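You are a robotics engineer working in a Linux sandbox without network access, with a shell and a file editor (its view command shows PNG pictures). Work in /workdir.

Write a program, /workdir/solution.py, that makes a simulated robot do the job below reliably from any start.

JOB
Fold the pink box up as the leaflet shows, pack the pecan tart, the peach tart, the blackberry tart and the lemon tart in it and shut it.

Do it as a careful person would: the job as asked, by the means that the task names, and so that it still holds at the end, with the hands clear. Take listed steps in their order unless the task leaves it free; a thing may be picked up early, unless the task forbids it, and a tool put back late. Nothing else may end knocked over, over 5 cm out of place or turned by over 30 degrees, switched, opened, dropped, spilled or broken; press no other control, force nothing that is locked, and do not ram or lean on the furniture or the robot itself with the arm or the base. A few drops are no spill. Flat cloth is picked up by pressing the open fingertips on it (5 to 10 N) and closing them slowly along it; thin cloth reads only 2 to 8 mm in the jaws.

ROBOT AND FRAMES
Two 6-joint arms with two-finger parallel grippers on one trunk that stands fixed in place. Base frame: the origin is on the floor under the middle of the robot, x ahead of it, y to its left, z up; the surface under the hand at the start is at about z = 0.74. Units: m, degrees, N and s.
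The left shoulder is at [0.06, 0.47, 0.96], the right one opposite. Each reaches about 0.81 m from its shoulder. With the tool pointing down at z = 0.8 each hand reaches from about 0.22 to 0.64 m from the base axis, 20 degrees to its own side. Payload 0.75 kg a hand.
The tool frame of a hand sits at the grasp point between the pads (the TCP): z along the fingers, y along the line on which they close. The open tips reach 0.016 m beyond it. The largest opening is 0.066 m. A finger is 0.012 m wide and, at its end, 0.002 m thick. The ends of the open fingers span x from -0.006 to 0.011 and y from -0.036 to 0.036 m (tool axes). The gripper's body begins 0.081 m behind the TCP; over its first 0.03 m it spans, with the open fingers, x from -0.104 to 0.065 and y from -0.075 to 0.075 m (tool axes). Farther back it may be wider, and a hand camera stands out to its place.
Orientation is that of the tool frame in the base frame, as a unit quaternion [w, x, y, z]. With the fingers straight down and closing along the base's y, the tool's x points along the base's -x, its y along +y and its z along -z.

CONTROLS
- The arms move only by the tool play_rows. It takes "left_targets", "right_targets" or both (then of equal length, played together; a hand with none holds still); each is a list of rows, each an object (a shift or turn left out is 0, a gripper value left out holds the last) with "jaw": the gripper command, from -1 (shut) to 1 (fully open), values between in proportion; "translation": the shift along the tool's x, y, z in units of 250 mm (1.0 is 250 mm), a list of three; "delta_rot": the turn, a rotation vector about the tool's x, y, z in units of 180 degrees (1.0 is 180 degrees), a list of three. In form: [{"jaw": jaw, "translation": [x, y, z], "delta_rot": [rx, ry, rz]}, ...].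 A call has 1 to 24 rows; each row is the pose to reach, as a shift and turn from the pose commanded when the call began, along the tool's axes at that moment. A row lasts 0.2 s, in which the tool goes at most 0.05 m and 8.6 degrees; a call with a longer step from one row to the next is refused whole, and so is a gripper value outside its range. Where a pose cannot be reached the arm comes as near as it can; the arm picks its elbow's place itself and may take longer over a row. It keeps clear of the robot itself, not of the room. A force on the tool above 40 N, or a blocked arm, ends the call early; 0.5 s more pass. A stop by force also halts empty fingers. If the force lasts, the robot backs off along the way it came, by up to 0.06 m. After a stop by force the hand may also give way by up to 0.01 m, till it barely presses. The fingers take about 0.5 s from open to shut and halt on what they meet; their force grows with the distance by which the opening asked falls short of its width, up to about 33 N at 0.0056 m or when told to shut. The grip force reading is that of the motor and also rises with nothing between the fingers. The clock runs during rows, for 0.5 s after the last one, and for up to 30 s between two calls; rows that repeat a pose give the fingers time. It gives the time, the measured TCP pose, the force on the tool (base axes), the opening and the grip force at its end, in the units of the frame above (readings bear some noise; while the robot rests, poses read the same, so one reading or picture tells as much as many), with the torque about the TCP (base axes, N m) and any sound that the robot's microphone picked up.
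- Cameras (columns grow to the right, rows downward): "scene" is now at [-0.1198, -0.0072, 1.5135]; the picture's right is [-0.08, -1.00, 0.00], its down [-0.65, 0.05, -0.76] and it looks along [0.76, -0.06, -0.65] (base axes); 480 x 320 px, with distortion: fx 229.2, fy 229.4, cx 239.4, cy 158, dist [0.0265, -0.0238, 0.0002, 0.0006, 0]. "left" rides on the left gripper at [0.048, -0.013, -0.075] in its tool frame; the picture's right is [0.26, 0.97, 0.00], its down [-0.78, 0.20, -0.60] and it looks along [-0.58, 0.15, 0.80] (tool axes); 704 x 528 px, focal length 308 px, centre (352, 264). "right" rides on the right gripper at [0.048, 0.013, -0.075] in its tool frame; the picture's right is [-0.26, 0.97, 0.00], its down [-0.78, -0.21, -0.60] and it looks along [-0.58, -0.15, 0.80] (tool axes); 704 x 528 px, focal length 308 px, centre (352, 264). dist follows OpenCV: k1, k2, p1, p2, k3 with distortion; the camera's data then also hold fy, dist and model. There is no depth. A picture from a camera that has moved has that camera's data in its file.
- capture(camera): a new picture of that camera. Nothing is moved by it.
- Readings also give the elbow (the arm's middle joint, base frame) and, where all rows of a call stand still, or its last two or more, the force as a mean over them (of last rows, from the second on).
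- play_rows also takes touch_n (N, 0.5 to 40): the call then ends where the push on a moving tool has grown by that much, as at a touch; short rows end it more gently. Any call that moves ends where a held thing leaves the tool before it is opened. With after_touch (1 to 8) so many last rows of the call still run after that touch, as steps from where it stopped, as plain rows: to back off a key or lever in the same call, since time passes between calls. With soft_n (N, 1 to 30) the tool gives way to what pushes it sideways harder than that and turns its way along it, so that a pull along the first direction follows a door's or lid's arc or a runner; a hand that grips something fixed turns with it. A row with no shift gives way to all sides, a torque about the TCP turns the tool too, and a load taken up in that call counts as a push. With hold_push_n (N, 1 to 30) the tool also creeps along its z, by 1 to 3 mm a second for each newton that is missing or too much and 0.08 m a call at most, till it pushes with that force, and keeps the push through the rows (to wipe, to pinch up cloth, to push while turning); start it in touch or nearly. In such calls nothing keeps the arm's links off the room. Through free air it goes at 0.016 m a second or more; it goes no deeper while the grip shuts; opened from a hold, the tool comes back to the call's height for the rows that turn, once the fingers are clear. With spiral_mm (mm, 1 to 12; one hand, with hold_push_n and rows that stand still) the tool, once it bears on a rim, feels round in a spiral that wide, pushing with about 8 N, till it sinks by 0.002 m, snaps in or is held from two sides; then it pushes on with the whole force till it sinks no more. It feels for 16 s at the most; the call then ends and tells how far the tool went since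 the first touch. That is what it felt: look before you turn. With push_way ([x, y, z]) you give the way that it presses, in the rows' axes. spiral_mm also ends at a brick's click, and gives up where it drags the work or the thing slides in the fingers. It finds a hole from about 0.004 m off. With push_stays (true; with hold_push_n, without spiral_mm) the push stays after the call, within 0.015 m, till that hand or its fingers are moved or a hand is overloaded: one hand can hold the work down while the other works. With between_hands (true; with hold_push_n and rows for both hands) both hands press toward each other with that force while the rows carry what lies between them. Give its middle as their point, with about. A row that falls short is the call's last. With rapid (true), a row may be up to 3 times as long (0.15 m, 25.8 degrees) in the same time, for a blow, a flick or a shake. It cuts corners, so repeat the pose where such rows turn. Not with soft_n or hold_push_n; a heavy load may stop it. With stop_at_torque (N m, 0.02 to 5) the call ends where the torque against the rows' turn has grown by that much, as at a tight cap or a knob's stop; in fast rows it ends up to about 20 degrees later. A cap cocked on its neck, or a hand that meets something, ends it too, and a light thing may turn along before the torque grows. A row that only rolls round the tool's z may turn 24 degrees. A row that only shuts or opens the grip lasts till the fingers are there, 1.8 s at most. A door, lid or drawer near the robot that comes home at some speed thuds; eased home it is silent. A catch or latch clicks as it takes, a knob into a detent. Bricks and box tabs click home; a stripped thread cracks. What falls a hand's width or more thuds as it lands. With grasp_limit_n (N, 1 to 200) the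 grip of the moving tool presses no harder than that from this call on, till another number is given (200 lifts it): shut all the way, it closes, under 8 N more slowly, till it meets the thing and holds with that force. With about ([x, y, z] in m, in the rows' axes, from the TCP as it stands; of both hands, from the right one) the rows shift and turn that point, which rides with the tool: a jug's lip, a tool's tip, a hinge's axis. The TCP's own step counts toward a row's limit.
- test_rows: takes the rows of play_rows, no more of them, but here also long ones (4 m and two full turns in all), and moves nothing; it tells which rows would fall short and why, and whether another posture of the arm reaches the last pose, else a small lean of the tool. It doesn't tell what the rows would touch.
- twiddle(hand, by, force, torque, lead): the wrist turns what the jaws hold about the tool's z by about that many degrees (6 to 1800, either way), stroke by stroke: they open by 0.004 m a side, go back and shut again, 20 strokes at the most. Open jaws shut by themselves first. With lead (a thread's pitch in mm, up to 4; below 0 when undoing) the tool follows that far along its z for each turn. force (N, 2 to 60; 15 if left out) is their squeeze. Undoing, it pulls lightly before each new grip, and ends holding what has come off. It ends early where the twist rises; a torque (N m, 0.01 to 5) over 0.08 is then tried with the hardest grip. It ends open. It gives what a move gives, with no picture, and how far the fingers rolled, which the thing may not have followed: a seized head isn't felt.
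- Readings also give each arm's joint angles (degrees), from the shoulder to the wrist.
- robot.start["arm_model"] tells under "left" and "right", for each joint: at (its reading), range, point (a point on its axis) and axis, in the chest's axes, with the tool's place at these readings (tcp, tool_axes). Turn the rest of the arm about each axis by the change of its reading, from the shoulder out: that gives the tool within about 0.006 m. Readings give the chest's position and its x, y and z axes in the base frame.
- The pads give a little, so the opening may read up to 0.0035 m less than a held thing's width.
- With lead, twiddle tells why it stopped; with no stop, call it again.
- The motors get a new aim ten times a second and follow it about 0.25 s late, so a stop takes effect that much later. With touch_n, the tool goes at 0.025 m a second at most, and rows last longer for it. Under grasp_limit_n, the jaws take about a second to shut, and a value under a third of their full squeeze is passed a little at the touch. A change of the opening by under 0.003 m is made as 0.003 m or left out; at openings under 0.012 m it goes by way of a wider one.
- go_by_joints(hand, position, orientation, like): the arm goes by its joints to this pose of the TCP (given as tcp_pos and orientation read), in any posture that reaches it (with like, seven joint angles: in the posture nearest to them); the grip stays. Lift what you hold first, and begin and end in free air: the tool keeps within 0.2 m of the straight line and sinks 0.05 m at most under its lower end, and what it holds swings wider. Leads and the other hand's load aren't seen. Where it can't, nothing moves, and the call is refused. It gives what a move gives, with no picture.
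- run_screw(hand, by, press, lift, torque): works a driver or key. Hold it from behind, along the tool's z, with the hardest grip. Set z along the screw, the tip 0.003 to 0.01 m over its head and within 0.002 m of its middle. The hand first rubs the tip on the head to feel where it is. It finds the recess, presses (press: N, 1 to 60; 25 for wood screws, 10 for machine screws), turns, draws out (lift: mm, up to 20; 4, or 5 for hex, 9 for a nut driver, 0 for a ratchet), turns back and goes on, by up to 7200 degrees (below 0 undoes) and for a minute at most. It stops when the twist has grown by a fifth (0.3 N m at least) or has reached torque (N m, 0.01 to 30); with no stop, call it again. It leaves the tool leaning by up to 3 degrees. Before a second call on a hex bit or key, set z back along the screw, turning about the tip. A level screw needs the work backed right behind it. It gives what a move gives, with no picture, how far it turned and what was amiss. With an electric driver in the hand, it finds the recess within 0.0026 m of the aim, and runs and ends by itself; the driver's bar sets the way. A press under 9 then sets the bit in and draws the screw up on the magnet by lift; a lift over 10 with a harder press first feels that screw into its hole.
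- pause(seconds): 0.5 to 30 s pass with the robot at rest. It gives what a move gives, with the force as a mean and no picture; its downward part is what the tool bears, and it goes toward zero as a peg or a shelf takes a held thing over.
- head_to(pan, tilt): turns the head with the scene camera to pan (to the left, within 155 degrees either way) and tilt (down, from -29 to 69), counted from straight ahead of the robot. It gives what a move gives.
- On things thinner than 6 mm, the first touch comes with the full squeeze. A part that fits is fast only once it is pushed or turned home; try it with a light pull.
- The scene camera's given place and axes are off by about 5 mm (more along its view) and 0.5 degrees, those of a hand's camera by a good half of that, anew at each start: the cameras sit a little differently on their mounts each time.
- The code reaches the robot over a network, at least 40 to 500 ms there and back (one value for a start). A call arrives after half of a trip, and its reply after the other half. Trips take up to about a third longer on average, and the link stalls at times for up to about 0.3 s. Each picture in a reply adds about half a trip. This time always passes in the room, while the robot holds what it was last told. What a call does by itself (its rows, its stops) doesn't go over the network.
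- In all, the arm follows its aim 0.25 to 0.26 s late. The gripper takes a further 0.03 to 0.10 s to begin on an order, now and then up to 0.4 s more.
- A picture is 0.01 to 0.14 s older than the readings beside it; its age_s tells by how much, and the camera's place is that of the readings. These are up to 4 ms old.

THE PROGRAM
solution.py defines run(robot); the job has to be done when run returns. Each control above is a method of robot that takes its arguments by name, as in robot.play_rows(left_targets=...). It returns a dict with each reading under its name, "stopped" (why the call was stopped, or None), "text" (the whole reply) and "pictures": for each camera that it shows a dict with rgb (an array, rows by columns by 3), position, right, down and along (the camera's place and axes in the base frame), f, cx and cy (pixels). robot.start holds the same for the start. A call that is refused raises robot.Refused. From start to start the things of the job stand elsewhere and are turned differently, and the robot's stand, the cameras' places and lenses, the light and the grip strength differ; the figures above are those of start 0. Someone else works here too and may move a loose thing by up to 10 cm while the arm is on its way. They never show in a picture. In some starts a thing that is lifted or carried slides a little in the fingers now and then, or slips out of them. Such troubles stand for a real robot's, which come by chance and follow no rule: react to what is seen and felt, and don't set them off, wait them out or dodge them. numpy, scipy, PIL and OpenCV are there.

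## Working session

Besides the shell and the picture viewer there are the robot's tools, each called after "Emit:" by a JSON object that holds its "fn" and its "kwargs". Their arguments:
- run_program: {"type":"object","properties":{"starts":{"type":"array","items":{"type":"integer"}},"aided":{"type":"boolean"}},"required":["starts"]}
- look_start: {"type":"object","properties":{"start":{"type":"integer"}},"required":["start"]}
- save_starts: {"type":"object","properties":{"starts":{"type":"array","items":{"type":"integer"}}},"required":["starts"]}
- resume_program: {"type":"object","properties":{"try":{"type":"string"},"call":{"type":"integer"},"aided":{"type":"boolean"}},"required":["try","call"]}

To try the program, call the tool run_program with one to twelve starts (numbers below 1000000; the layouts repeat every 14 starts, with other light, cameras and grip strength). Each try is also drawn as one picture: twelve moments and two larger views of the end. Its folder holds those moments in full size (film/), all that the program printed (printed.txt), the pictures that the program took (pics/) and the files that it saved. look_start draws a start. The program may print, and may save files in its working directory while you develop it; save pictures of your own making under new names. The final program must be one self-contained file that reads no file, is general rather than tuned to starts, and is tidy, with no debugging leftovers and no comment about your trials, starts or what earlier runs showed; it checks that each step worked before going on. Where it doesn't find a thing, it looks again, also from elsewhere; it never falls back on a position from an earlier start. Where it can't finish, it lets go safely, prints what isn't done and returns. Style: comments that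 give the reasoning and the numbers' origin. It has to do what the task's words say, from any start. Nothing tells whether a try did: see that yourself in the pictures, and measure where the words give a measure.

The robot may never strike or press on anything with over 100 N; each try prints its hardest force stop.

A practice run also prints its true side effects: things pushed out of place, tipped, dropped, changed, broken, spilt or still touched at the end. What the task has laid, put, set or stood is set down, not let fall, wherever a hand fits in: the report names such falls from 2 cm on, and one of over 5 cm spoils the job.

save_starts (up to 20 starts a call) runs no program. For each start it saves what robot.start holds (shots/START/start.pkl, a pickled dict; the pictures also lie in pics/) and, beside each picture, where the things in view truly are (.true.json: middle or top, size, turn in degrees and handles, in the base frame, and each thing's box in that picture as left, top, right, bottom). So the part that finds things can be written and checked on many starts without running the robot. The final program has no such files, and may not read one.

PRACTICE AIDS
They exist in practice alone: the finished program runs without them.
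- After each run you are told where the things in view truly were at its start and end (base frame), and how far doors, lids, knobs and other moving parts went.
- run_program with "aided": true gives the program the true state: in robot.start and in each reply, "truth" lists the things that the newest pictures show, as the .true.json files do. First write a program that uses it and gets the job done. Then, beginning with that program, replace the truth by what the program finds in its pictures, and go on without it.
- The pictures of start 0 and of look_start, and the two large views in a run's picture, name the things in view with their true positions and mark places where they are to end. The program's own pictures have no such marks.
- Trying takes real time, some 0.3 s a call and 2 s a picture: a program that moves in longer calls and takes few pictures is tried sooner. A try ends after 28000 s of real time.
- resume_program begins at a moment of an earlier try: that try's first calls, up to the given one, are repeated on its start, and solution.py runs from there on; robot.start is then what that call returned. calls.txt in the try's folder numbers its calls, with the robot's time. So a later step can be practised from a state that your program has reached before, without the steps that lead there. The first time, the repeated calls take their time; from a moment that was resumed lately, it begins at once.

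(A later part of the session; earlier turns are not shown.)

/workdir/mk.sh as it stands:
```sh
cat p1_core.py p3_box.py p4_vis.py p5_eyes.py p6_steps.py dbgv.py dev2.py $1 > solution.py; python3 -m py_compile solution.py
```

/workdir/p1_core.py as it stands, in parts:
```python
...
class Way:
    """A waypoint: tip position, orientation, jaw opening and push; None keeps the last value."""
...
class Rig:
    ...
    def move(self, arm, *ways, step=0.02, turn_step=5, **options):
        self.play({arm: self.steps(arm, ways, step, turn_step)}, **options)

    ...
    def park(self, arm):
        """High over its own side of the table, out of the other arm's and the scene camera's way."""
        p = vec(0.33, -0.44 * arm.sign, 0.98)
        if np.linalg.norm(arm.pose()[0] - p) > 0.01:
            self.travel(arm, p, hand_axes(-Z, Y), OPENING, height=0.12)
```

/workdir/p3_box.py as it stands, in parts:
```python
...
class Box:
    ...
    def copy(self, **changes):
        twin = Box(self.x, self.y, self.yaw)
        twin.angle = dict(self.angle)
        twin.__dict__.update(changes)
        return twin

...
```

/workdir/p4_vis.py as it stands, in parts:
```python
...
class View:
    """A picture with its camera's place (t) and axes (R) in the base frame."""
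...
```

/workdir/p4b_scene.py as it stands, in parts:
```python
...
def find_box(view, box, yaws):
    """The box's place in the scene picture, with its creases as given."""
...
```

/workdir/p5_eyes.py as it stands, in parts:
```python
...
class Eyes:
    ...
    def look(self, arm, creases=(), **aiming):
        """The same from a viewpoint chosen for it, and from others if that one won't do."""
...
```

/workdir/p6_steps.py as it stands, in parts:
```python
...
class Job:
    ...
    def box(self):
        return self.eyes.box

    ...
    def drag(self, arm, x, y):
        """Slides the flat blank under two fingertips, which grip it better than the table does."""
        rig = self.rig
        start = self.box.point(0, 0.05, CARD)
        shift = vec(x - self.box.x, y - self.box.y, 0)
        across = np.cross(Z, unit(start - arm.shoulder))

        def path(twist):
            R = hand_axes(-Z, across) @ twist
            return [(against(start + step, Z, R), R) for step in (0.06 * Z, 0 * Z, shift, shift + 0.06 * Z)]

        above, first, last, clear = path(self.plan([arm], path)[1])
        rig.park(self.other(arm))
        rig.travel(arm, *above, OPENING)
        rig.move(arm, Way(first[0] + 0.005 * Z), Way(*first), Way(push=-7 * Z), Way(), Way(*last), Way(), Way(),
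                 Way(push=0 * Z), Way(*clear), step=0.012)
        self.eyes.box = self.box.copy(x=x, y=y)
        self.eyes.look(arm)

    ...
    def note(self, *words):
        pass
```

```bash
cd /workdir && cat p4_vis.py p4b_scene.py
```

```text
# ---------------------------------------------------------------- pictures

# Where the open fingers stand in the left camera's picture; the right one's is its mirror image.
FINGER_PIXELS = [[(0, 150), (255, 150), (262, 205), (150, 400), (110, 528), (0, 528)],
                 [(435, 205), (470, 205), (704, 335), (704, 528), (440, 528), (425, 260)]]


class View:
    """A picture with its camera's place (t) and axes (R) in the base frame."""

    def __init__(self, picture, hand=None):
        self.rgb = picture["rgb"]
        self.focal = vec(picture["f"], picture.get("fy", picture["f"]))
        self.centre = vec(picture["cx"], picture["cy"])
        self.dist = np.array(picture["dist"], float) if "dist" in picture else None
        u, _, v = np.linalg.svd(np.stack([picture["right"], picture["down"], picture["along"]], 1))
        self.R, self.t = u @ v, np.array(picture["position"], float)
        self.slack = vec(0.008, 0.008, 0.008, 0.012, 0.012, 0.012)   # doubt about t (m) and R (rad)
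        self.smooth = cv2.GaussianBlur(self.rgb.astype("f4"), (0, 0), 0.7)
        red, green, blue = np.moveaxis(np.log(self.smooth + 12), 2, 0)
        # Differences of logarithms don't change with the light: about 0.15 on the card and 0 on
        # wood, paper and the card's grey cut edge.
        self.pink = (red + blue) / 2 - green
        self.light = np.log(self.smooth @ vec(0.4, 0.1, 0.5).astype("f4") + 25)
        self.clear = np.ones(self.rgb.shape[:2], "u1")
        if hand:
            cv2.fillPoly(self.clear, [np.array(p, "i4") for p in FINGER_PIXELS], 0)
            self.clear = np.ascontiguousarray(self.clear[:, ::-1] if hand == "right" else self.clear)

    def project(self, points, shift=np.zeros(6)):
        """Pixel coordinates (array indices) and depth, with the camera moved by shift."""
        c = (points - self.t - shift[:3]) @ (rot(shift[3:]) @ self.R)
        xy = c[:, :2] / np.maximum(c[:, 2:], 1e-3)
        if self.dist is not None:
            r2 = np.minimum((xy ** 2).sum(1, keepdims=True), 2)
            xy = xy * (1 + self.dist[0] * r2 + self.dist[1] * r2 ** 2)
        return xy * self.focal + self.centre - 0.5, c[:, 2]

    def placed(self, t, R):
        twin = copy.copy(self)
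        twin.t, twin.R = t, R
        return twin

    def shifted(self, shift):
        return self.placed(self.t + shift[:3], rot(shift[3:]) @ self.R)

    def sample(self, layer, pixels):
        return map_coordinates(layer, [pixels[..., 1], pixels[..., 0]], order=1, mode="nearest")

    def shows(self, pixels, depth):
        height, width = self.clear.shape
        inside = (depth > 0.03) & (pixels > 4).all(1) & (pixels < [width - 5, height - 5]).all(1)
        index = np.where(inside[:, None], pixels, 0).astype(int)
        return inside & (self.clear[index[:, 1], index[:, 0]] > 0)


def _edge_samples():
    """Points every 4 mm round all panels: panel, place, way along, and the crease there, if any."""
    rows = []
    creases = {name: PANELS[name][1][:2] for name in CREASES}
    for index, (name, (_, outline)) in enumerate(PANELS.items()):
        own = [c for c in CREASES if name in (c, PANELS[c][0])]
        for a, b in zip(outline, np.roll(outline, -1, 0)):
            count = int(np.linalg.norm(b - a) / 0.004)
            for p in a + (b - a) * (np.arange(count)[:, None] + 0.5) / max(count, 1):
                crease = -1
                for c in own:
                    start, end = creases[c]
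                    f = np.clip((p - start) @ (end - start) / ((end - start) @ (end - start)), 0, 1)
                    if np.linalg.norm(start + f * (end - start) - p) < 0.001:
                        crease = CREASES.index(c)
                rows.append([index, crease, *p, 0, *unit(b - a), 0])
    rows = np.array(rows)
    return rows[:, 0].astype(int), rows[:, 1].astype(int), rows[:, 2:5], rows[:, 5:8]


EDGE_PANEL, EDGE_CREASE, EDGE_PLACE, EDGE_ALONG = _edge_samples()
HULLS = [cv2.convexHull(outline.astype("f4"))[:, 0].astype(float) for _, outline in PANELS.values()]


def panel_frames(box):
    frames = box.frames()
    return np.array([frames[name][0] for name in PANELS]), np.array([frames[name][1] for name in PANELS])


def hidden(points, eye, Rs, ts, own=-1):
    """Which points lie behind a panel other than their own."""
    covered = np.zeros(len(points), bool)
    for index, hull in enumerate(HULLS):
        a, b = (points - ts[index]) @ Rs[index], (eye - ts[index]) @ Rs[index]
        top = np.sign(b[2]) * CARD / 2
        crosses = (own != index) & ((a[:, 2] - top) * np.sign(b[2]) < -0.0008)
        if crosses.any():
            a = a[crosses]
            hit = (a + (b - a) * ((top - a[:, 2]) / (b[2] - a[:, 2] + 1e-12))[:, None])[:, None, :2] - hull
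            side = np.roll(hull, -1, 0) - hull
            inside = (side[:, 0] * hit[..., 1] - side[:, 1] * hit[..., 0]) / np.linalg.norm(side, axis=1)
            covered[crosses] |= inside.min(1) > -0.0005
    return covered


class Outline:
    """The edges of the box's faces that a view should show, and where the picture has them."""

    def __init__(self, view, box, panels=None):
        self.view = view
        Rs, ts = panel_frames(box)
        fold = np.r_[[box.angle[name] for name in CREASES], 0][EDGE_CREASE]
        keep = (EDGE_CREASE < 0) | (fold > 40)          # a crease shows only once it is well folded
        if panels is not None:
            keep &= np.isin(EDGE_PANEL, [list(PANELS).index(name) for name in panels])
        panel, along, fold = EDGE_PANEL[keep], EDGE_ALONG[keep], fold[keep]
        R, t = Rs[panel], ts[panel]
        outward = np.cross(along, Z)
        sight = view.t - np.einsum("nij,nj->ni", R, EDGE_PLACE[keep]) - t
        facing = (sight * R[:, :, 2]).sum(1) / np.linalg.norm(sight, axis=1)
        face = np.sign(facing)[:, None]
        # At a crease the inner faces meet short of it, and the outer ones go round it.
        mitre = np.minimum(np.tan(np.radians(fold / 2)), np.where(facing > 0, 3, 0.5))[:, None]
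        place = EDGE_PLACE[keep] + CARD / 2 * face * (Z - mitre * outward)
        points = np.einsum("nij,nj->ni", R, place) + t
        pixels, depth = view.project(points)
        tangent = view.project(points + 1e-4 * np.einsum("nij,nj->ni", R, along))[0] - pixels
        across = view.project(points + 1e-4 * np.einsum("nij,nj->ni", R, outward))[0] - pixels
        normal = tangent[:, ::-1] * [1, -1] / (np.linalg.norm(tangent, axis=1, keepdims=True) + 1e-12)
        normal *= np.sign((normal * across).sum(1))[:, None]
        # Inside a fold there is no edge to see, and a face seen edge-on is too narrow.
        seen = view.shows(pixels, depth) & (abs(facing) > 0.15) & ((fold == 0) | (facing < 0))
        seen[seen] = ~hidden(points[seen], view.t, Rs, ts, panel[seen])
        self.panel, self.place, self.pixels, self.normal = panel[seen], place[seen], pixels[seen], normal[seen]
        # A crease is rounded, and a face that hangs over lies in deep shade.
        self.weight = (np.where(fold == 0, 1.0, 0.3) * np.where(face[:, 0] * R[:, 2, 2] < -0.1, 0.3, 1))[seen]

    def search(self, reach):
        """Within reach pixels across each edge: where the pink face ends, and how clearly (0 to 1)."""
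        view = self.view
        stride = 0.5 if reach < 10 else 1.0
        offsets = np.arange(-reach - 3, reach + 3.01, stride)
        line = self.pixels[:, None] + self.normal[:, None] * offsets[:, None]
        pink, light = view.sample(view.pink, line), view.sample(view.light, line)
        one, n = int(1 / stride), len(offsets) - int(6 / stride)
        pink, light = ([layer[:, k * one:k * one + n] for k in range(7)] for layer in (pink, light))
        inner = (pink[0] + pink[1]) / 2
        fade = (pink[1] + pink[2] - pink[4] - pink[5]) / 2
        step = light[2] - light[4]
        strength = np.maximum(fade, 0) / 0.12 + np.minimum(abs(step), 1.2) / 0.5
        # The face must be pink and lit; black beyond it is a finger, not the card's end.
        strength *= np.clip((inner - 0.03) / 0.04, 0, 1) * (light[1] > np.log(58))
        strength *= np.where((light[6] < np.log(52)) & (light[1] > np.log(100)), 0.2, 1)
        offsets = offsets[3 * one:3 * one + n]
        best = np.clip((strength * np.exp(-0.5 * (offsets / (0.9 * reach)) ** 2)).argmax(1), 1, n - 2)
        a, b, c = (strength[np.arange(len(best)), best + k] for k in (-1, 0, 1))
        found = offsets[best] + stride * np.clip(0.5 * (a - c) / np.minimum(a - 2 * b + c, -1e-6), -1, 1)
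        self.target = self.pixels + self.normal * found[:, None]
        self.clarity = np.clip((b - 0.2) / 0.5, 0, 1) * (b >= np.maximum(a, c) * 0.9)
        return self

    def misfit(self, frames, shift):
        Rs, ts = frames
        points = np.einsum("nij,nj->ni", Rs[self.panel], self.place) + ts[self.panel]
        return ((self.view.project(points, shift)[0] - self.target) * self.normal).sum(1)


def support(views, box, panels=None, reach=2.0):
    """How many of the edge points that should show are found, and how many should show."""
    outlines = [Outline(view, box, panels).search(reach) for view in views]
    return sum(o.clarity @ o.weight for o in outlines), sum(o.weight.sum() for o in outlines)


def changed(box, changes):
    """The box with x, y, yaw and crease angles changed by the given amounts."""
    moved = box.copy(**{k: getattr(box, k) + v for k, v in changes.items() if k not in CREASES})
    return moved.folded({k: box.angle[k] + v for k, v in changes.items() if k in CREASES})


def linearise(outlines, box, doubt):
    """The misfits, and how they change per spread of each unknown: the box's, then the cameras'."""
    def misfits(frames, shifts):
        return np.concatenate([o.misfit(frames, s) for o, s in zip(outlines, shifts)])

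    frames, still = panel_frames(box), np.zeros((len(outlines), 6))
    slack = np.concatenate([o.view.slack for o in outlines])
    misfit = misfits(frames, still)
    columns = [misfits(panel_frames(changed(box, {k: 1e-3 * v})), still) for k, v in doubt.items()]
    columns += [misfits(frames, d.reshape(-1, 6)) for d in 1e-3 * np.diag(slack)]
    return misfit, (np.array(columns) - misfit).T / 1e-3


def refine(views, box, doubt, reaches=(12, 8, 5, 3, 2, 2), panels=None):
    """Fits the box, and small shifts of the cameras, to the edges.

    doubt gives the prior spread of what may change: "x" and "y" in m, "yaw" and creases in
    degrees. Returns the box, the shifted views and the spread that is left.
    """
    count = len(doubt)
    spread = np.r_[list(doubt.values()), np.concatenate([view.slack for view in views])]

    def state(x):
        shifts = (x * spread)[count:].reshape(-1, 6)
        return changed(box, dict(zip(doubt, x * spread))), [v.shifted(s) for v, s in zip(views, shifts)]

    x = np.zeros(len(spread))
    for reach in reaches:
        current, shifted = state(x)
        outlines = [Outline(view, current, panels).search(reach) for view in shifted]
        trust = np.concatenate([o.clarity * o.weight for o in outlines])
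        misfit, J = linearise(outlines, current, doubt)
        scale, change = max(0.8, 0.3 * reach), np.zeros_like(x)
        for wide in (2, 2, 1, 1, 1, 1):
            # Neighbouring points err together, so each counts as a third of a measurement.
            w = trust / (1 + ((misfit + J @ change) / (wide * scale)) ** 2) ** 2 / scale ** 2 / 3
            A = J.T @ (J * w[:, None]) + np.eye(len(x))
            change = -np.linalg.solve(A, J.T @ (w * misfit) + x)
        x = x + change
    return (*state(x), dict(zip(doubt, np.sqrt(np.diag(np.linalg.inv(A))) * spread)))


def promise(view, box, doubt):
    """How much a picture from this view would tell about the unknowns (log of the gain)."""
    outline = Outline(view, box)
    outline.target = outline.pixels
    _, J = linearise([outline], box, doubt)
    A = J.T @ (J * outline.weight[:, None]) / 3 + np.eye(J.shape[1])
    return -0.5 * np.log(np.diag(np.linalg.inv(A))[:len(doubt)]).sum()


def carried_by(name):
    """A panel and all that hang on it."""
    return [name] + [c for child in CREASES if PANELS[child][0] == name for c in carried_by(child)]


def merit(views, box, panels=None, reach=2.0):
    """Edges found count for a guess, and edges missed count half as much against it."""
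    found, due = support(views, box, panels, reach)
    return found - 0.35 * due


def scan(views, box, name):
    """The crease's angles that the edges bear out best."""
    angles = np.arange(0, 170, 3.0)
    score = np.array([merit(views, box.folded({name: a}), carried_by(name), 5.0) for a in angles])
    peaks = [k for k in np.argsort(-score) if score[k] >= score[max(k - 2, 0):k + 3].max()]
    return angles[peaks[:2]]


POSE_DOUBT = {"x": 0.01, "y": 0.01, "yaw": 3.0}


def measure(views, box, creases):
    """Fits the box's place and the named creases, which may be far from what was expected."""
    loose = [panel for name in creases for panel in carried_by(name)]
    doubt = {**POSE_DOUBT, **dict.fromkeys(creases, 10.0)}
    fits = [refine(views, box, doubt, (25, 16, 10, 6, 4, 3, 2, 2))]
    placed, shifted, _ = refine(views, box, POSE_DOUBT, (35, 25, 16, 10, 6, 4),
                                [panel for panel in PANELS if panel not in loose])
    fits.append(refine(views, placed, doubt, (8, 5, 3, 2, 2)))
    for name in creases:
        best = max(fits, key=lambda fit: merit(fit[1], fit[0]))[0]
        start = placed.folded(best.angle)
        fits += [refine(views, start.folded({name: angle}), doubt, (8, 5, 3, 2, 2))
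                 for angle in scan(shifted, start, name)]
    return max(fits, key=lambda fit: merit(fit[1], fit[0]))


# ---------------------------------------------------------------- calibration

# Outline points of the two open fingertips in the left camera's picture, and the tips' corners.
TIP_PIXELS = {-1: [(190, 173.5), (249.2, 170.2), (248.4, 199.6), (198.3, 289.5)],
              1: [(500, 245.3), (452.2, 219.1), (439.8, 242.7), (448.5, 289.5)]}
TIP_CORNERS = np.array([TIP + (x * 0.00515, side * OPENING / 2, 0) for side in (-1, 1) for x in (1, -1)])


def tip_corners(view, hand):
    """The four corners of the dark fingertips in a picture, each where two fitted lines cross."""
    value = view.smooth.max(2)
    shifts = np.mgrid[-30:31, -30:31].reshape(2, -1).T
    corners = []
    for side in (-1, 1):
        shape = np.array(TIP_PIXELS[side if hand == "left" else -side]) - 0.5
        if hand == "right":
            shape[:, 0] = view.rgb.shape[1] - 1 - shape[:, 0]
        points = np.array([np.linspace(a + 0.12 * (b - a), b - 0.12 * (b - a), 20)
                           for a, b in zip(shape, shape[1:])])
        normals = np.array([unit((b - a)[::-1] * [1, -1]) for a, b in zip(shape, shape[1:])])[:, None]
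        normals *= np.sign((normals * (points[:, :1] - shape.mean(0))).sum(2, keepdims=True))
        tries = points + shifts[:, None, None]
        contrast = np.log((view.sample(value, tries + 2.5 * normals) + 8)
                          / (view.sample(value, tries - 2.5 * normals) + 8))
        points = points + shifts[np.minimum(contrast, 0.6).sum((1, 2)).argmax()]
        offsets = np.arange(-5, 5.01, 0.25)
        rise = np.diff(view.sample(value, points[:, :, None] + normals[:, :, None] * offsets[:, None]))
        rise = np.maximum(rise, 0) ** 3 + 1e-9
        points = points + normals * ((rise * (offsets[:-1] + 0.125)).sum(2) / rise.sum(2))[..., None]
        fits = [cv2.fitLine(p.astype("f4"), cv2.DIST_WELSCH, 0.5, 0.01, 0.01).ravel().astype(float)
                for p in points]
        lines = [np.cross([x, y, 1], [x + dx, y + dy, 1]) for dx, dy, x, y in fits]
        corners += [c[:2] / c[2] for c in (np.cross(lines[0], lines[1]), np.cross(lines[1], lines[2]))]
    return np.array(corners)


# ---------------------------------------------------------------- the table from above

CELL = 0.004
GRID_CORNER, GRID_SHAPE = vec(-0.1, -0.8), (300, 400)
STENCIL = 100                                  # cells from a stencil's middle to its border
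LEAFLET_HALF = 0.19                            # half the leaflet's width, as seen from above


def grid_cells():
    return np.indices(GRID_SHAPE).reshape(2, -1).T * CELL + GRID_CORNER


def from_above(view, layer, height):
    """A picture's layer laid out on a level plane over the table: rows along x, columns along y."""
    cells = grid_cells()
    pixels, _ = view.project(np.c_[cells, np.full(len(cells), TABLE + height)])
    return view.sample(layer, pixels).reshape(GRID_SHAPE)


def stencil(shapes):
    """Paints (outline, value) pairs in their order; outlines are in m from the stencil's middle."""
    image = np.zeros((2 * STENCIL + 1,) * 2, "u1")
    for outline, value in shapes:
        cv2.fillPoly(image, [((outline[:, 1::-1] / CELL + STENCIL) * 16).astype("i4")], value, shift=4)
    return image


def rim(image, cells):
    """A band round all that is painted."""
    return (cv2.dilate(image, cv2.getStructuringElement(cv2.MORPH_ELLIPSE, (2 * cells + 1,) * 2)) > 0) & (image == 0)


def rectangle(x0, x1, y0, y1, yaw):
    return np.array([(x0, y0, 0), (x1, y0, 0), (x1, y1, 0), (x0, y1, 0)]) @ turn(Z, yaw).T


def best_match(image, pattern, yaws, low, high):
    """Where between low and high the image is highest in pattern(yaw)[0] against pattern(yaw)[1].

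    Returns the contrast, in units of the scatter within both regions, and x, y and yaw.
    """
    cells = grid_cells()
    allowed = ((cells > low) & (cells < high)).all(1)
    best = (-np.inf,)
    for yaw in yaws:
        means, scatter = [], 0.05 ** 2
        for region in pattern(yaw):
            kernel = region.astype("f4") / max(region.sum(), 1)
            means.append(cv2.filter2D(image, -1, kernel))
            scatter = scatter + cv2.filter2D(image ** 2, -1, kernel) - means[-1] ** 2
        score = np.where(allowed, ((means[0] - means[1]) / np.sqrt(scatter)).ravel(), -np.inf)
        best = max(best, (score.max(), *cells[score.argmax()], yaw))
    return best


def card_level(view):
    """Brightness in red and blue, in which card and paper outshine wood; shade counts as wood."""
    level = from_above(view, view.light, CARD)
    return np.maximum(level, np.percentile(level[110:170, 120:320], 35))


def find_box(view, box, yaws):
    """The box's place in the scene picture, with its creases as given."""
    def pattern(yaw):
        shapes = []
        for name, (R, t) in box.copy(yaw=yaw).frames().items():
            corners = np.c_[PANELS[name][1], np.zeros(len(PANELS[name][1]))] @ R.T + t
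            cast = view.t + (corners - view.t) * (view.t[2] - TABLE - CARD) / (view.t[2] - corners[:, 2:])
            # Only faces that look upward are sure to be bright.
            shapes.append((corners[:, 2].mean(), cast - box.point(0, 0, 0), 2 if abs(R[2, 2]) > 0.8 else 1))
        image = stencil(shape[1:] for shape in sorted(shapes, key=lambda shape: shape[0]))
        return image == 2, rim(image, 5)

    level = card_level(view)
    _, x, y, yaw = best_match(level, pattern, yaws, (0.2, -0.3), (0.65, 0.6))
    score, x, y, yaw = best_match(level, pattern, yaw + np.arange(-4, 4.1), (x - 0.03, y - 0.03), (x + 0.03, y + 0.03))
    return box.copy(x=x, y=y, yaw=wrap(yaw)), score


def find_leaflet(view, box):
    """The middle of the leaflet's foot, and the way it faces: a white sheet behind the flat blank."""
    def pattern(yaw):
        sheet = stencil([(rectangle(0, 0.2, -LEAFLET_HALF, LEAFLET_HALF, yaw), 1)])
        front = stencil([(rectangle(-0.03, 0.06, -0.25, 0.25, yaw), 1)]) > 0
        return front & (sheet > 0), front & rim(sheet, 6)

    level = card_level(view)
    blank = stencil([(np.c_[outline, np.zeros(len(outline))] @ box.axes.T, 1) for _, outline in PANELS.values()])
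    rows, columns = np.nonzero(cv2.dilate(blank, np.ones((5, 5), "u1")))
    row, column = np.round((vec(box.x, box.y) - GRID_CORNER) / CELL).astype(int) - STENCIL
    level[rows + row, columns + column] = level.min()
    score, x, y, yaw = best_match(level, pattern, range(-30, 31, 3), (0.45, -0.3), (0.85, 0.5))
    return vec(x, y, TABLE), turn(Z, yaw), score


def find_tray(view):
    """Roughly where the tarts are: four warm spots, 82 by 90 mm apart, on a grey sheet on warm wood."""
    def places(yaw):
        return rectangle(-0.041, 0.041, -0.045, 0.045, yaw)

    def pattern(yaw):
        image = stencil([(rectangle(-0.085, 0.085, -0.095, 0.095, yaw), 1)]
                        + [(place + radius * CIRCLE, value) for radius, value in ((0.036, 2), (0.024, 3))
                           for place in places(yaw)])
        return (image == 3) | rim(image, 3), image == 1

    warmth = np.log((view.smooth[..., 0] + 12) / (view.smooth[..., 2] + 12))
    score, x, y, yaw = best_match(from_above(view, warmth, 0.015), pattern, range(0, 180, 6), (0.25, -0.6), (0.8, 0.1))
    return places(yaw) + vec(x, y, TABLE), score


CIRCLE = np.array([turn(Z, angle) @ X for angle in range(0, 360, 10)])
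```

```bash
cd /workdir && cat p5_eyes.py dbgv.py dev2.py e1.py mont.py L.py; ls runs | tail -20
```

```text
# How far a hand's camera may be from where it is reckoned (m, rad), before and after calibration.
ROUGH_SLACK = np.repeat([0.008, 0.05], 3)
FINE_SLACK = np.repeat([0.001, 0.004], 3)


class Eyes:
    """Takes pictures, calibrates the arms by them and keeps track of the box."""

    def __init__(self, rig):
        self.rig = rig
        self.box = None
        self.blank, self.nominal, self.slack, self.surveys = {}, {}, {}, []
        for arm in rig.arms:
            view = View(rig.reply["pictures"][arm.name], arm.name)
            p, R = rig.read_tcp(arm)
            self.blank[arm] = view
            self.nominal[arm] = R.T @ (view.t - p) - TIP, R.T @ view.R
            self.slack[arm] = ROUGH_SLACK
        self.mount = dict(self.nominal)

    def camera(self, arm, p, R):
        """The place and axes of a hand's camera when the fingertips have this pose."""
        place, axes = self.mount[arm]
        return p + R @ place, R @ axes

    def snap(self, arm):
        picture = self.rig.robot.capture(camera=arm.name)["pictures"][arm.name]
        view = View(picture, arm.name).placed(*self.camera(arm, *self.rig.where(arm)))
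        view.arm, view.slack, view.joints = arm, self.slack[arm], self.rig.read_joints(arm)
        return view

    def viewpoints(self, arm, target, distance, height):
        """Reachable hand poses that put the target in the part of the picture clear of the fingers."""
        place, axes = self.mount[arm]
        ray = unit(axes @ vec(0, -0.33, 1))
        other = [a for a in self.rig.arms if a is not arm][0]
        busy = other.outline(other.q)
        poses = []
        for lean, headings in ((0, [0]), (20, range(0, 360, 45)), (38, range(0, 360, 45))):
            for heading in headings:
                sight = turn(Z, heading) @ vec(sin(lean), 0, -cos(lean))
                for roll in range(0, 360, 45):
                    R = turn(sight, roll) @ hand_axes(sight, Y) @ hand_axes(ray, Y).T
                    p = target - distance * sight - R @ place
                    low = (p + np.vstack([HAND_BODY, 0.035 * Y, -0.035 * Y]) @ R.T)[:, 2].min()
                    if low > TABLE + height and self.rig.margin(arm, [(p, R)], busy) > 8:
                        poses.append((p, R))
        return poses

    def aim(self, arm, target, doubt, distance=0.2, height=0.08, avoid=()):
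        """Goes to the viewpoint that tells the most, at little travel and unlike those to avoid."""
        def worth(pose):
            q = arm.ik(*pose)
            view = self.blank[arm].placed(*self.camera(arm, *pose))
            view.slack = FINE_SLACK
            novelty = min([np.linalg.norm(q - old) for old in avoid] + [1.5])
            return promise(view, self.box, doubt) - 0.5 * np.linalg.norm(q - arm.q) + 3 * novelty

        poses = self.viewpoints(arm, target, distance, height) or self.viewpoints(arm, target, 0.3, height)
        if not poses:
            raise Trouble("no place to look from")
        self.rig.travel(arm, *max(poses, key=worth), OPENING, height)

    def survey(self, arm, spots):
        """Pictures of the box from unlike postures, each with its camera fitted to the box."""
        views = []
        for spot in spots:
            self.aim(arm, self.box.point(*spot), POSE_DOUBT, avoid=[v.joints + arm.zero for v in views])
            view = self.snap(arm)
            view.slack = ROUGH_SLACK
            _, (view,), _ = refine([view], self.box, {}, (30, 30, 20, 12, 8, 5, 3, 2))
            found, due = support([view], self.box)
            if found > max(60, 0.6 * due):
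                views.append(view)
        if len(views) < len(spots) - 1:
            raise Trouble("the box is not where it was seen")
        return views

    def calibrate(self, views):
        """Solves for the joints' zero errors and the cameras' mounts, from these and earlier surveys."""
        self.surveys.append((self.box, [Outline(view, self.box).search(2) for view in views]))
        arms = self.rig.arms
        own = {arm: [o.view for _, outlines in self.surveys for o in outlines if o.view.arm is arm]
               for arm in arms}
        corners = {arm: np.median([tip_corners(view, arm.name) for view in own[arm]], axis=0)
                   for arm in arms if own[arm]}
        # Zero errors are under a degree at the arm and some degrees at the wrist; then the mount.
        per_arm = np.r_[np.radians([0.7, 0.7, 0.7, 3, 3, 3]), [0.003] * 3, [0.005] * 3]
        spread = np.r_[per_arm, per_arm, [0.03, 0.03, 8] * len(self.surveys)]
        zeros = {}

        def misfit(x):
            errors, v = [x], x * spread
            for arm, part in zip(arms, v[:24].reshape(2, 12)):
                place, axes = self.nominal[arm]
                zeros[arm], self.mount[arm] = part[:6], (place + part[6:9], rot(part[9:]) @ axes)
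                if own[arm]:
                    tips = own[arm][0].placed(*self.mount[arm]).project(TIP_CORNERS - TIP)[0]
                    errors.append(((tips - corners[arm]) / 0.4).ravel())
            for (box, outlines), move in zip(self.surveys, v[24:].reshape(-1, 3)):
                self.box = changed(box, dict(zip(POSE_DOUBT, move)))
                frames = panel_frames(self.box)
                for o in outlines:
                    t, R = self.camera(o.view.arm, *o.view.arm.fk(o.view.joints + zeros[o.view.arm]))
                    errors.append(o.misfit(frames, np.r_[t - o.view.t, rotvec(R @ o.view.R.T)]) * o.clarity / 4)
            return np.concatenate(errors)

        misfit(least_squares(misfit, np.zeros(len(spread)), loss="soft_l1").x)
        for arm in corners:
            arm.q, arm.zero = arm.q + zeros[arm] - arm.zero, zeros[arm]
            self.slack[arm] = FINE_SLACK

    def glance(self, arm, creases=()):
        """Measures the box's place and the named creases from where the hand is; tells whether it could."""
        box, self.views, self.doubt = measure([self.snap(arm)], self.box, creases)
        found, due = support(self.views, box)
        if found > max(25, 0.62 * due):
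            self.box = box
        return self.box is box

    def look(self, arm, creases=(), **aiming):
        """The same from a viewpoint chosen for it, and from others if that one won't do."""
        target = np.mean([self.box.middle(name) for name in ("floor", *creases, *creases)], axis=0)
        tried = []
        for distance in (0.2, 0.2, 0.28, 0.28):
            self.aim(arm, target, {**POSE_DOUBT, **dict.fromkeys(creases, 10.0)}, distance, avoid=tried, **aiming)
            if self.glance(arm, creases):
                return
            tried.append(arm.q)
        raise Trouble("the box is not as it should be")
import pickle, json
from PIL import Image
np.set_printoptions(suppress=True,precision=4,linewidth=160)
TN={'side-':'left side','side+':'right side','front ear-':'left front ear','front ear+':'right front ear','back ear-':'left back ear','back ear+':'right back ear','front wall':'front wall','wall top':'wall top','inner wall':'inner wall','back wall':'back wall','lid':'lid','wing-':'left lid wing','wing+':'right lid wing','flap':'lid flap'}
SHORT={'side-':'S-','side+':'S+','front ear-':'FE-','front ear+':'FE+','back ear-':'BE-','back ear+':'BE+','front wall':'FW','wall top':'WT','inner wall':'IW','back wall':'BW','lid':'LID','wing-':'W-','wing+':'W+','flap':'FL'}
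def truth_box(T,old=None):
    T={t['name']:t for t in T or []}; b=old.copy() if old else None
    if 'pink box' in T:
        t=T['pink box']; n=Box(t['centre'][0],t['centre'][1],t['yaw']); b=n if b is None else n.folded(b.angle)
    if b is None: return None
    for k,v in TN.items():
        if 'pink box '+v in T: b.angle[k]=T['pink box '+v]['now']
    return b
def show(b): return '(%.1f %.1f %.1f) '%(b.x*1000,b.y*1000,b.yaw)+' '.join('%s=%.0f'%(SHORT[k],v) for k,v in b.angle.items() if abs(v)>0.9)
def draw(view,box,path=None,scale=1):
    o=Outline(view,box).search(2); im=cv2.resize(np.ascontiguousarray(view.rgb),None,fx=scale,fy=scale)
    for p,c,w in zip(o.pixels,o.clarity,o.weight): cv2.circle(im,(int((p[0]+.5)*scale),int((p[1]+.5)*scale)),1 if scale==1 else 2,((0,255,0) if w==1 else (0,255,255)) if c>0.5 else (0,0,255),-1)
    if path: Image.fromarray(im).save(path)
    return im
def mkbox(d):
    b=Box(0,0,0); b.__dict__.update(d); return b

_F=open("log.txt","a")
def log(*a): _F.write(" ".join(str(x) for x in a)+"\n"); _F.flush()
JL=False
class Spy:
    def __init__(s,robot): s._r=robot; s.start=robot.start; s.Refused=robot.Refused; s.n=0; s.tb=truth_box(robot.start.get('truth')); s.T={}; s.live=None; s.take(robot.start)
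    def take(s,r):
        s.live=r.get('truth'); s.tb=truth_box(s.live,s.tb)
        for t in s.live or []: s.T[t['name']]=t
        if 'text' in r:
            for l in r['text'].split('\n'):
                if l and not l.startswith(('left','right','time','chest','head')) and any(w in l for w in('sound','click','thud','hear')): log('   TEXT',s.n,l[:150])
    def __getattr__(s,k):
        f=getattr(s._r,k)
        def g(**kw):
            s.n+=1; r=f(**kw); s.take(r); return r
        return g
class DEyes(Eyes):
    count=0
    def snap(s,arm):
        v=Eyes.snap(s,arm); s.count+=1; spy=s.rig.robot
        pickle.dump(dict(rgb=v.rgb,hand=arm.name,t=v.t,R=v.R,focal=v.focal,centre=v.centre,slack=v.slack,exp=s.box.__dict__,truth=spy.tb and spy.tb.__dict__,T=spy.live),open('v%03d.pkl'%s.count,'wb')); return v
    def glance(s,arm,creases=(),**k):
        r=Eyes.glance(s,arm,creases,**k); spy=s.rig.robot
        draw(s.views[-1],s.box,'v%03d_%s.png'%(s.count,arm.name))
        log('LOOK%d'%s.count,'' if r else 'FAILED',show(s.box.folded({k:0 for k in CREASES if k not in creases})),'sup %d/%d'%support(s.views,s.box),'sd',' '.join('%.1f'%v for k,v in s.doubt.items() if k in CREASES),'| true',show(spy.tb.folded({k:0 for k in CREASES if k not in creases})) if spy.tb else '')
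        return r
class DJob(Job):
    def __init__(s,robot):
        s.rig=Rig(Spy(robot)); s.eyes=DEyes(s.rig); s.left,s.right=s.rig.arms
    def note(s,tag,arm=None):
        spy=s.rig.robot; o=''
        if arm:
            p,R=s.rig.where(arm); o='%s e%s F%s w%.1f'%(arm.name[0].upper(),np.round(s.box.axes.T@(p-arm.pose()[0])*1000,1),np.round(s.rig.reply[arm.name+'_ft_force']).astype(int),s.rig.gap(arm)*1000)
        if arm and JL: o+=' dq%s way%s'%(np.degrees(s.rig.read_joints(arm)+arm.zero-arm.q).round(2),arm.way.round().astype(int))
        live=[t['name'] for t in spy.live or []]; tb=spy.tb
        if tb is not None:
            tb=tb.folded({k:0 for k,v in TN.items() if 'pink box '+v not in live}); pb=spy.T.get('pink box',{})
            o+=' '+show(tb)+(' TILT%s z%s'%(pb.get('tilt'),pb['centre'][2]) if pb.get('tilt') else '')
        log('#%d'%spy.n,tag,o)
    def scene(s,tag):
        r=s.rig.robot.capture(camera='scene'); Image.fromarray(r['pictures']['scene']['rgb']).save('c%03d_%s.png'%(s.rig.robot.n,tag))
    def shot(s,arm,tag):
        r=s.rig.robot.capture(camera=arm.name); Image.fromarray(r['pictures'][arm.name]['rgb']).save('c%03d_%s_%s.png'%(s.rig.robot.n,tag,arm.name))
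    def ck(s,tag):
        st=dict(n=s.rig.robot.n,count=s.eyes.count,arms=[a.__dict__ for a in s.rig.arms],box=s.box.__dict__,mount=[s.eyes.mount[a] for a in s.rig.arms],slack=[s.eyes.slack[a] for a in s.rig.arms],tb=s.rig.robot.tb and s.rig.robot.tb.__dict__,T=s.rig.robot.T,start=s.start0,extra=getattr(s,'extra',{}))
        pickle.dump(st,open('ck_%s.pkl'%tag,'wb')); log('CK',tag,'call',s.rig.robot.n,'t',s.rig.reply['time'])
def mkbox(d):
    b=Box(0,0,0); b.__dict__.update(d); return b
def begin(robot,ck=None):
    if robot.start['time']<1:
        j=DJob(robot); j.start0={k:v for k,v in robot.start.items()}; return j,False
    st=pickle.load(open('/workdir/runs/'+ck,'rb'))
    class R0: start=st['start']; Refused=robot.Refused
    j=DJob(R0); j.start0=st['start']; spy=j.rig.robot; spy._r=robot; spy.n=st['n']; spy.T=st['T']; spy.tb=st['tb'] and mkbox(st['tb']); j.eyes.count=st['count']; j.extra=st['extra']
    if 'left_tcp_pos' in robot.start: j.rig.reply=robot.start
    for a,d,m,sl in zip(j.rig.arms,st['arms'],st['mount'],st['slack']): a.__dict__.update(d); j.eyes.mount[a]=m; j.eyes.slack[a]=sl
    j.eyes.box=mkbox(st['box']); return j,True
def run(robot):
    import traceback
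    try: main(robot)
    except Exception: log(traceback.format_exc()[-900:])
def main(robot):
    j,_=begin(robot,'023_start8/ck_cal.pkl'); rig,eyes=j.rig,j.eyes; L,R=rig.arms
    j.drag(L,0.43,0.21)
    j.stand_up([L],'side+',88,[0.0]); j.ck('s1')
    j.stand_up([L],'side-',88,[0.0]); j.ck('s2')
    for k in range(1):
        arm,tw=j.straddle([L],'wall top',0); j.pinch(arm,tw,'wall top',0); eyes.look(arm,['wall top','inner wall'])
    j.ck('wt')
    j.carry(0.43,0.04,0); j.ck('st')
    j.hold(L,(0,0.05,CARD),Y)
    for n in ('front ear-','front ear+'): j.turn_in_ear(R,n,80)
    j.ck('fe')
import sys,glob
from PIL import Image, ImageDraw
def mont(files,cols,w,out='dbg/a.png',rot=True):
    ims=[]
    for f in files:
        im=Image.open(f).convert('RGB')
        if rot and ('left' in f.split('/')[-1] or 'right' in f.split('/')[-1]): im=im.rotate(180)
        im=im.resize((w,int(w*im.height/im.width)),Image.LANCZOS); ImageDraw.Draw(im).text((4,4),f.split('/')[-1],fill=(255,255,0)); ims.append(im)
    h=max(i.height for i in ims); rows=(len(ims)+cols-1)//cols
    W=Image.new('RGB',(w*cols,h*rows))
    for i,im in enumerate(ims): W.paste(im,((i%cols)*w,(i//cols)*h))
    W.save(out)
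if __name__=='__main__':
    cols,w=int(sys.argv[1]),int(sys.argv[2]); mont(sys.argv[3:],cols,w)
exec(''.join(open('/workdir/'+f).read() for f in('p1_core.py','p3_box.py','p4_vis.py','p4b_scene.py','dbgv.py')))
021_start0
021_start10
021_start8
022_start8
023_start8
024_start8
025_start8
026_start8
027_start27
027_start3
027_start8
028_start8
029_start8
030_start8
031_start8
032_start8
033_start8
034_start8
035_start8
036_start8
```

```bash
cd /workdir && ls start0/pics runs/036_start8 runs/023_start8 | head -70; head -c 1500 runs/036_start8/log.txt; ls shots | head -30
```

```text
runs/023_start8:
calls.txt
ck_cal.pkl
ck_side-.pkl
ck_side-p.pkl
film
film.png
log.txt
pics
printed.txt
solution.py
v001.pkl
v002.pkl
v003.pkl
v004.pkl
v005.pkl
v006.pkl
v007.pkl
v008.pkl
v009.pkl
v009_left.png
v010.pkl
v010_left.png
v011.pkl
v011_left.png
v012.pkl
v012_left.png
v013.pkl
v013_left.png

runs/036_start8:
calls.txt
film
film.png
log.txt
pics
printed.txt
solution.py
v009.pkl
v009_left.png
v010.pkl
v010_left.png
v011.pkl
v011_left.png
v012.pkl
v012_left.png

start0/pics:
000_left.json
000_left.png
000_right.json
000_right.png
000_scene.json
000_scene.png
LOOK9 FAILED (430.0 210.0 0.7)  sup 1/185 sd  | true (442.0 145.0 3.0) 
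LOOK10 FAILED (430.0 210.0 0.7)  sup 4/213 sd  | true (442.0 145.0 3.0) 
LOOK11 FAILED (430.0 210.0 0.7)  sup 14/286 sd  | true (442.0 145.0 3.0) 
LOOK12 FAILED (430.0 210.0 0.7)  sup 11/223 sd  | true (442.0 145.0 3.0) 
Traceback (most recent call last):
  File "solution.py", line 1279, in run
    try: main(robot)
         ~~~~^^^^^^^
  File "solution.py", line 1283, in main
    j.drag(L,0.43,0.21)
    ~~~~~~^^^^^^^^^^^^^
  File "solution.py", line 1111, in drag
    self.eyes.look(arm)
    ~~~~~~~~~~~~~~^^^^^
  File "solution.py", line 902, in look
    raise Trouble("the box is not as it should be")
<run_path>.Trouble: the box is not as it should be

0
1
10
11
12
13
2
3
4
5
6
7
8
9
```

View /workdir/start0/pics/000_scene.png

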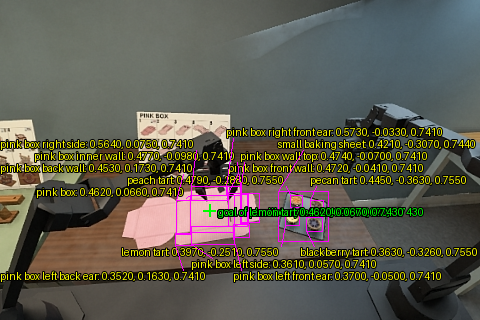

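```bash
cd /workdir && sed -i 's/p4_vis.py p5_eyes.py/p4_vis.py p4b_scene.py p5_eyes.py/' mk.sh && python3 - <<'E'
import re
s=open('p5_eyes.py').read()
s=s.replace('''    def glance(self, arm, creases=()):''','''    def overview(self):
        """The scene camera's picture, with both arms out of its way."""
        for arm in self.rig.arms:
            self.rig.park(arm)
        return View(self.rig.robot.capture(camera="scene")["pictures"]["scene"])

    def locate(self, turned=40):
        """Finds the box again, to about a centimetre, when the hands' cameras have lost it."""
        self.box, _ = find_box(self.overview(), self.box, self.box.yaw + np.arange(-turned, turned + 1, 5))

    def glance(self, arm, creases=()):''')
open('p5_eyes.py','w').write(s)
s=open('p6_steps.py').read()
s=s.replace('''Way(push=-7 * Z), Way(), Way(*last), Way(), Way(),
                 Way(push=0 * Z), Way(*clear), step=0.012)
        self.eyes.box = self.box.copy(x=x, y=y)
        self.eyes.look(arm)''','''Way(push=-14 * Z), Way(), step=0.012)
        self.note("pressed", arm)
        for f in (0.25, 0.5, 0.75, 1):
            rig.move(arm, Way(first[0] + f * shift), step=0.012)
            self.note("drag", arm)
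        rig.move(arm, Way(), Way(push=0 * Z), Way(*clear), step=0.012)
        self.eyes.box = self.box.copy(x=x, y=y)
        if not self.eyes.glance(arm):
            self.eyes.locate()
            self.eyes.look(arm)''')
open('p6_steps.py','w').write(s)
E
sh mk.sh e1.py
```

```text
(no output)
```

Emit:
{"fn": "resume_program", "kwargs": {"try": "023_start8", "call": 22, "aided": true}}

```text
start 8: the program ran to its end; ended at 191 s after 73 calls; force stops 0; side effects: tart box right side is still touched; picture: runs/037_start8/film.png
truly, at the start (base frame, m): pink box middle [0.445, 0.049, 0.741], turned 1.0 degrees; pecan tart middle [0.453, -0.267, 0.755], turned -179.0 degrees; pink box inside top [0.445, 0.051, 0.743], turned 1.0 degrees; peach tart middle [0.371, -0.269, 0.755], turned -142.0 degrees; blackberry tart middle [0.455, -0.357, 0.755], turned -105.0 degrees; lemon tart middle [0.373, -0.359, 0.755], turned -68.0 degrees; small baking sheet middle [0.413, -0.313, 0.744], turned -179.0 degrees; pink box left side middle [0.343, 0.048, 0.741], turned to -0.0 degrees (shut 90.0, open 0.0); pink box left front ear middle [0.344, -0.059, 0.741], turned to -0.0 degrees (shut 90.0, open 0.0); pink box left back ear middle [0.342, 0.155, 0.741], turned to 0.0 degrees (shut 90.0, open 0.0); pink box front wall middle [0.446, -0.058, 0.741], turned to -0.0 degrees (shut 90.0, open 0.0); pink box wall top middle [0.446, -0.087, 0.741], turned to -0.0 degrees (shut 90.0, open 0.0); pink box inner wall middle [0.446, -0.115, 0.741], turned to 0.0 degrees (shut 90.0, open 0.0); pink box back wall middle [0.444, 0.157, 0.741], turned to -0.0 degrees (shut 90.0, open 0.0); pink box left lid wing middle [0.351, 0.261, 0.741], turned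 to 0.0 degrees (shut 90.0, open 0.0); pink box right side middle [0.547, 0.05, 0.741], turned to -0.0 degrees (shut 90.0, open 0.0)
truly, at the end (base frame, m): pink box middle [0.402, 0.179, 0.741], turned 3.0 degrees; pecan tart middle [0.453, -0.267, 0.755], turned -179.0 degrees; pink box inside top [0.402, 0.181, 0.743], turned 3.0 degrees; peach tart middle [0.371, -0.269, 0.755], turned -142.0 degrees; blackberry tart middle [0.455, -0.357, 0.755], turned -105.0 degrees; lemon tart middle [0.373, -0.359, 0.755], turned -68.0 degrees; pink box right side middle [0.461, 0.182, 0.76], turned to 134.6 degrees (shut 90.0, open 0.0); pink box right front ear middle [0.467, 0.075, 0.76], turned to -1.4 degrees (shut 90.0, open 0.0); pink box front wall middle [0.408, 0.072, 0.742], turned to 0.1 degrees (shut 90.0, open 0.0); pink box back wall middle [0.397, 0.287, 0.742], turned to 0.1 degrees (shut 90.0, open 0.0); pink box wall top middle [0.409, 0.043, 0.742], turned to -0.0 degrees (shut 90.0, open 0.0); pink box left side middle [0.3, 0.174, 0.742], turned to 0.6 degrees (shut 90.0, open 0.0); pink box inner wall middle [0.41, 0.015, 0.742], turned to -0.0 degrees (shut 90.0, open 0.0); pink box left front ear middle [0.306, 0.067, 0.742], turned to 0.1 degrees (shut 90.0, open 0.0); pink box left back ear middle [0.295, 0.281, 0.742], turned to 0.4 degrees (shut 90.0, open 0.0); pink box lid middle [0.392, 0.388, 0.742], turned to -0.1 degrees (shut 90.0, open 0.0)
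truly, parts that move: pink box left side turns from 90 (shut) to 0 (open) degrees: -0 at the start, -0 to 0.6 on the way, 0.6 at the end; pink box left front ear turns from 90 (shut) to 0 (open) degrees: -0 at the start, -0 to 0.1 on the way, 0.1 at the end; pink box left back ear turns from 90 (shut) to 0 (open) degrees: 0 at the start, 0 to 0.4 on the way, 0.4 at the end; pink box front wall turns from 90 (shut) to 0 (open) degrees: -0 at the start, -0 to 0.2 on the way, 0.1 at the end; pink box wall top turns from 90 (shut) to 0 (open) degrees: -0 at the start, -0 to -0 on the way, -0 at the end; pink box inner wall turns from 90 (shut) to 0 (open) degrees: 0 at the start, 0 to 0 on the way, -0 at the end; pink box back wall turns from 90 (shut) to 0 (open) degrees: -0 at the start, -0 to 0.2 on the way, 0.1 at the end; pink box left lid wing turns from 90 (shut) to 0 (open) degrees: 0 at the start, 0 to 0.1 on the way, 0.1 at the end
```

```bash
cd /workdir && cut -c1-200 runs/037_start8/log.txt | head -70
```

```text
#25 pressed L e[-0.7  0.6 -0.3] F[ 3 -3 21] w65.9 (445.0 49.0 1.0) 
#26 drag L e[-6.6 -7.7 -0.1] F[  6 -10   6] w65.5 (437.0 75.0 0.0) 
#27 drag L e[-5.8 -9.2 -0.1] F[ 5 -8  6] w65.5 (434.0 108.0 0.0) 
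#28 drag L e[-5.3 -8.6 -0.2] F[ 6 -7  5] w65.5 (432.0 143.0 0.0) 
#29 drag L e[-4.8 -9.3 -0.1] F[ 4 -8  5] w65.5 (430.0 178.0 1.0) 
LOOK9  (430.0 183.4 0.9)  sup 111/113 sd  | true (431.0 180.0 1.0) 
LOOK10  (430.7 183.3 0.9)  sup 114/115 sd 1.1 | true (431.0 180.0 1.0) 
#36 pinch L e[ 0.1  0.4 -0.5] F[ 8 -3 10] w60.8 (431.0 180.0 1.0) S+=3
#37 t9 f11 w61 L e[-1.7  0.4 -0.5] F[10 -5 11] w60.5 (431.0 180.0 1.0) S+=14
#38 t20 f23 w60 L e[-8.9  1.3 -3.7] F[ 2 -2 12] w41.7 (432.0 180.0 1.0) S+=2
LOOK11  (430.7 182.3 1.2) S+=2 sup 113/115 sd 1.1 | true (430.0 180.0 1.0) S+=2
#45 pinch L e[ 0.5  0.9 -0.6] F[11 -7 10] w60.8 (432.0 180.0 1.0) S+=5
#46 t9 f14 w61 L e[-1.8  1.  -0.6] F[10 -4 11] w60.5 (431.0 180.0 1.0) S+=17
#47 t20 f26 w60 L e[-2.   1.5 -0.5] F[10 -5 12] w58.5 (431.0 179.0 2.0) S+=29
#48 t30 f38 w59 L e[-2.6  2.  -0.9] F[ 7 -4  9] w54.6 (428.0 179.0 2.0) S+=37
#49 t40 f50 w58 L e[-8.3  2.7 -7.7] F[ 1 -1  7] w32.8 (429.0 180.0 2.0) S+=15
LOOK12  (428.5 182.1 2.0) S+=14 sup 109/115 sd 1.4 | true (428.0 180.0 2.0) S+=15
#56 pinch L e[-0.7  0.1 -0.5] F[10 -5  9] w58.5 (429.0 180.0 2.0) S+=18
#57 t12 f29 w60 L e[-1.8  0.6 -0.7] F[ 7 -4 10] w56.2 (428.0 180.0 2.0) S+=33
#58 t21 f41 w59 L e[-3.1  1.5 -1.1] F[10 -5  9] w54.2 (426.0 180.0 3.0) S+=44
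#59 t31 f53 w57 L e[-2.6  1.9 -1.9] F[ 6 -5 11] w50.3 (423.0 180.0 3.0) S+=52
#60 t41 f65 w55 L e[-2.1  2.8 -2.6] F[ 4 -3 14] w46.8 (420.0 181.0 3.0) S+=60
LOOK13  (418.6 182.8 2.2) S+=30 sup 91/100 sd 1.2 | true (418.0 180.0 2.0) S+=30
#67 pinch L e[-6.3 -0.4 -0.7] F[-2  0 13] w43.7 (419.0 180.0 2.0) S+=52
#68 t10 f44 w59 L e[-5.7 -0.2 -3. ] F[ 4 -5 11] w31.2 (419.0 180.0 2.0) S+=77
LOOK14  (411.6 183.0 2.5) S+=37 sup 88/101 sd 1.1 | true (412.0 179.0 2.0) S+=37
#75 pinch L e[-6.7 -1.4 -0.8] F[ 0 -1 15] w38.6 (416.0 179.0 2.0) S+=64
#76 t11 f54 w57 L e[-7.1 -1.1 -3.7] F[ 4 -4  6] w21.5 (416.0 179.0 2.0) S+=94
LOOK15  (410.5 182.6 3.4) S+=43 sup 94/104 sd 1.0 | true (410.0 179.0 4.0) S+=42
#86 most 150 inset 23 L e[6.3 3.4 0.6] F[ 7 -1 16] w13.3 (408.0 179.0 3.0) S+=128
LOOK16  (404.2 181.4 2.8) S+=73 sup 190/195 sd 0.3 | true (404.0 179.0 3.0) S+=72
LOOK17  (403.9 182.0 2.9) S+=73 sup 105/109 sd 0.5 | true (404.0 179.0 3.0) S+=72
ile "solution.py", line 1414, in main
    j.stand_up([L],'side+',88,[0.0]); j.ck('s1')
    ~~~~~~~~~~^^^^^^^^^^^^^^^^^^^^^^
  File "solution.py", line 1208, in stand_up
    self.rake(arm, twist, name, offset, min(bend_for(goal) + extra, 168))
    ~~~~~~~~~^^^^^^^^^^^^^^^^^^^^^^^^^^^^^^^^^^^^^^^^^^^^^^^^^^^^^^^^^^^^
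  File "solution.py", line 1192, in rake
    rig.move(arm, *ways, *[Way()] * 10, step=0.005)
    ~~~~~~~~^^^^^^^^^^^^^^^^^^^^^^^^^^^^^^^^^^^^^^^
  File "solution.py", line 331, in move
    self.play({arm: self.steps(arm, ways, step, turn_step)}, **options)
    ~~~~~~~~~^^^^^^^^^^^^^^^^^^^^^^^^^^^^^^^^^^^^^^^^^^^^^^^^^^^^^^^^^^
  File "solution.py", line 328, in play
    raise Stopped("the arm was stopped: %s" % self.reply["stopped"])
<run_path>.Stopped: the arm was stopped: stopped in row 20 (left hand): the held thing left the tool; the commanded pose is now the measured one
```

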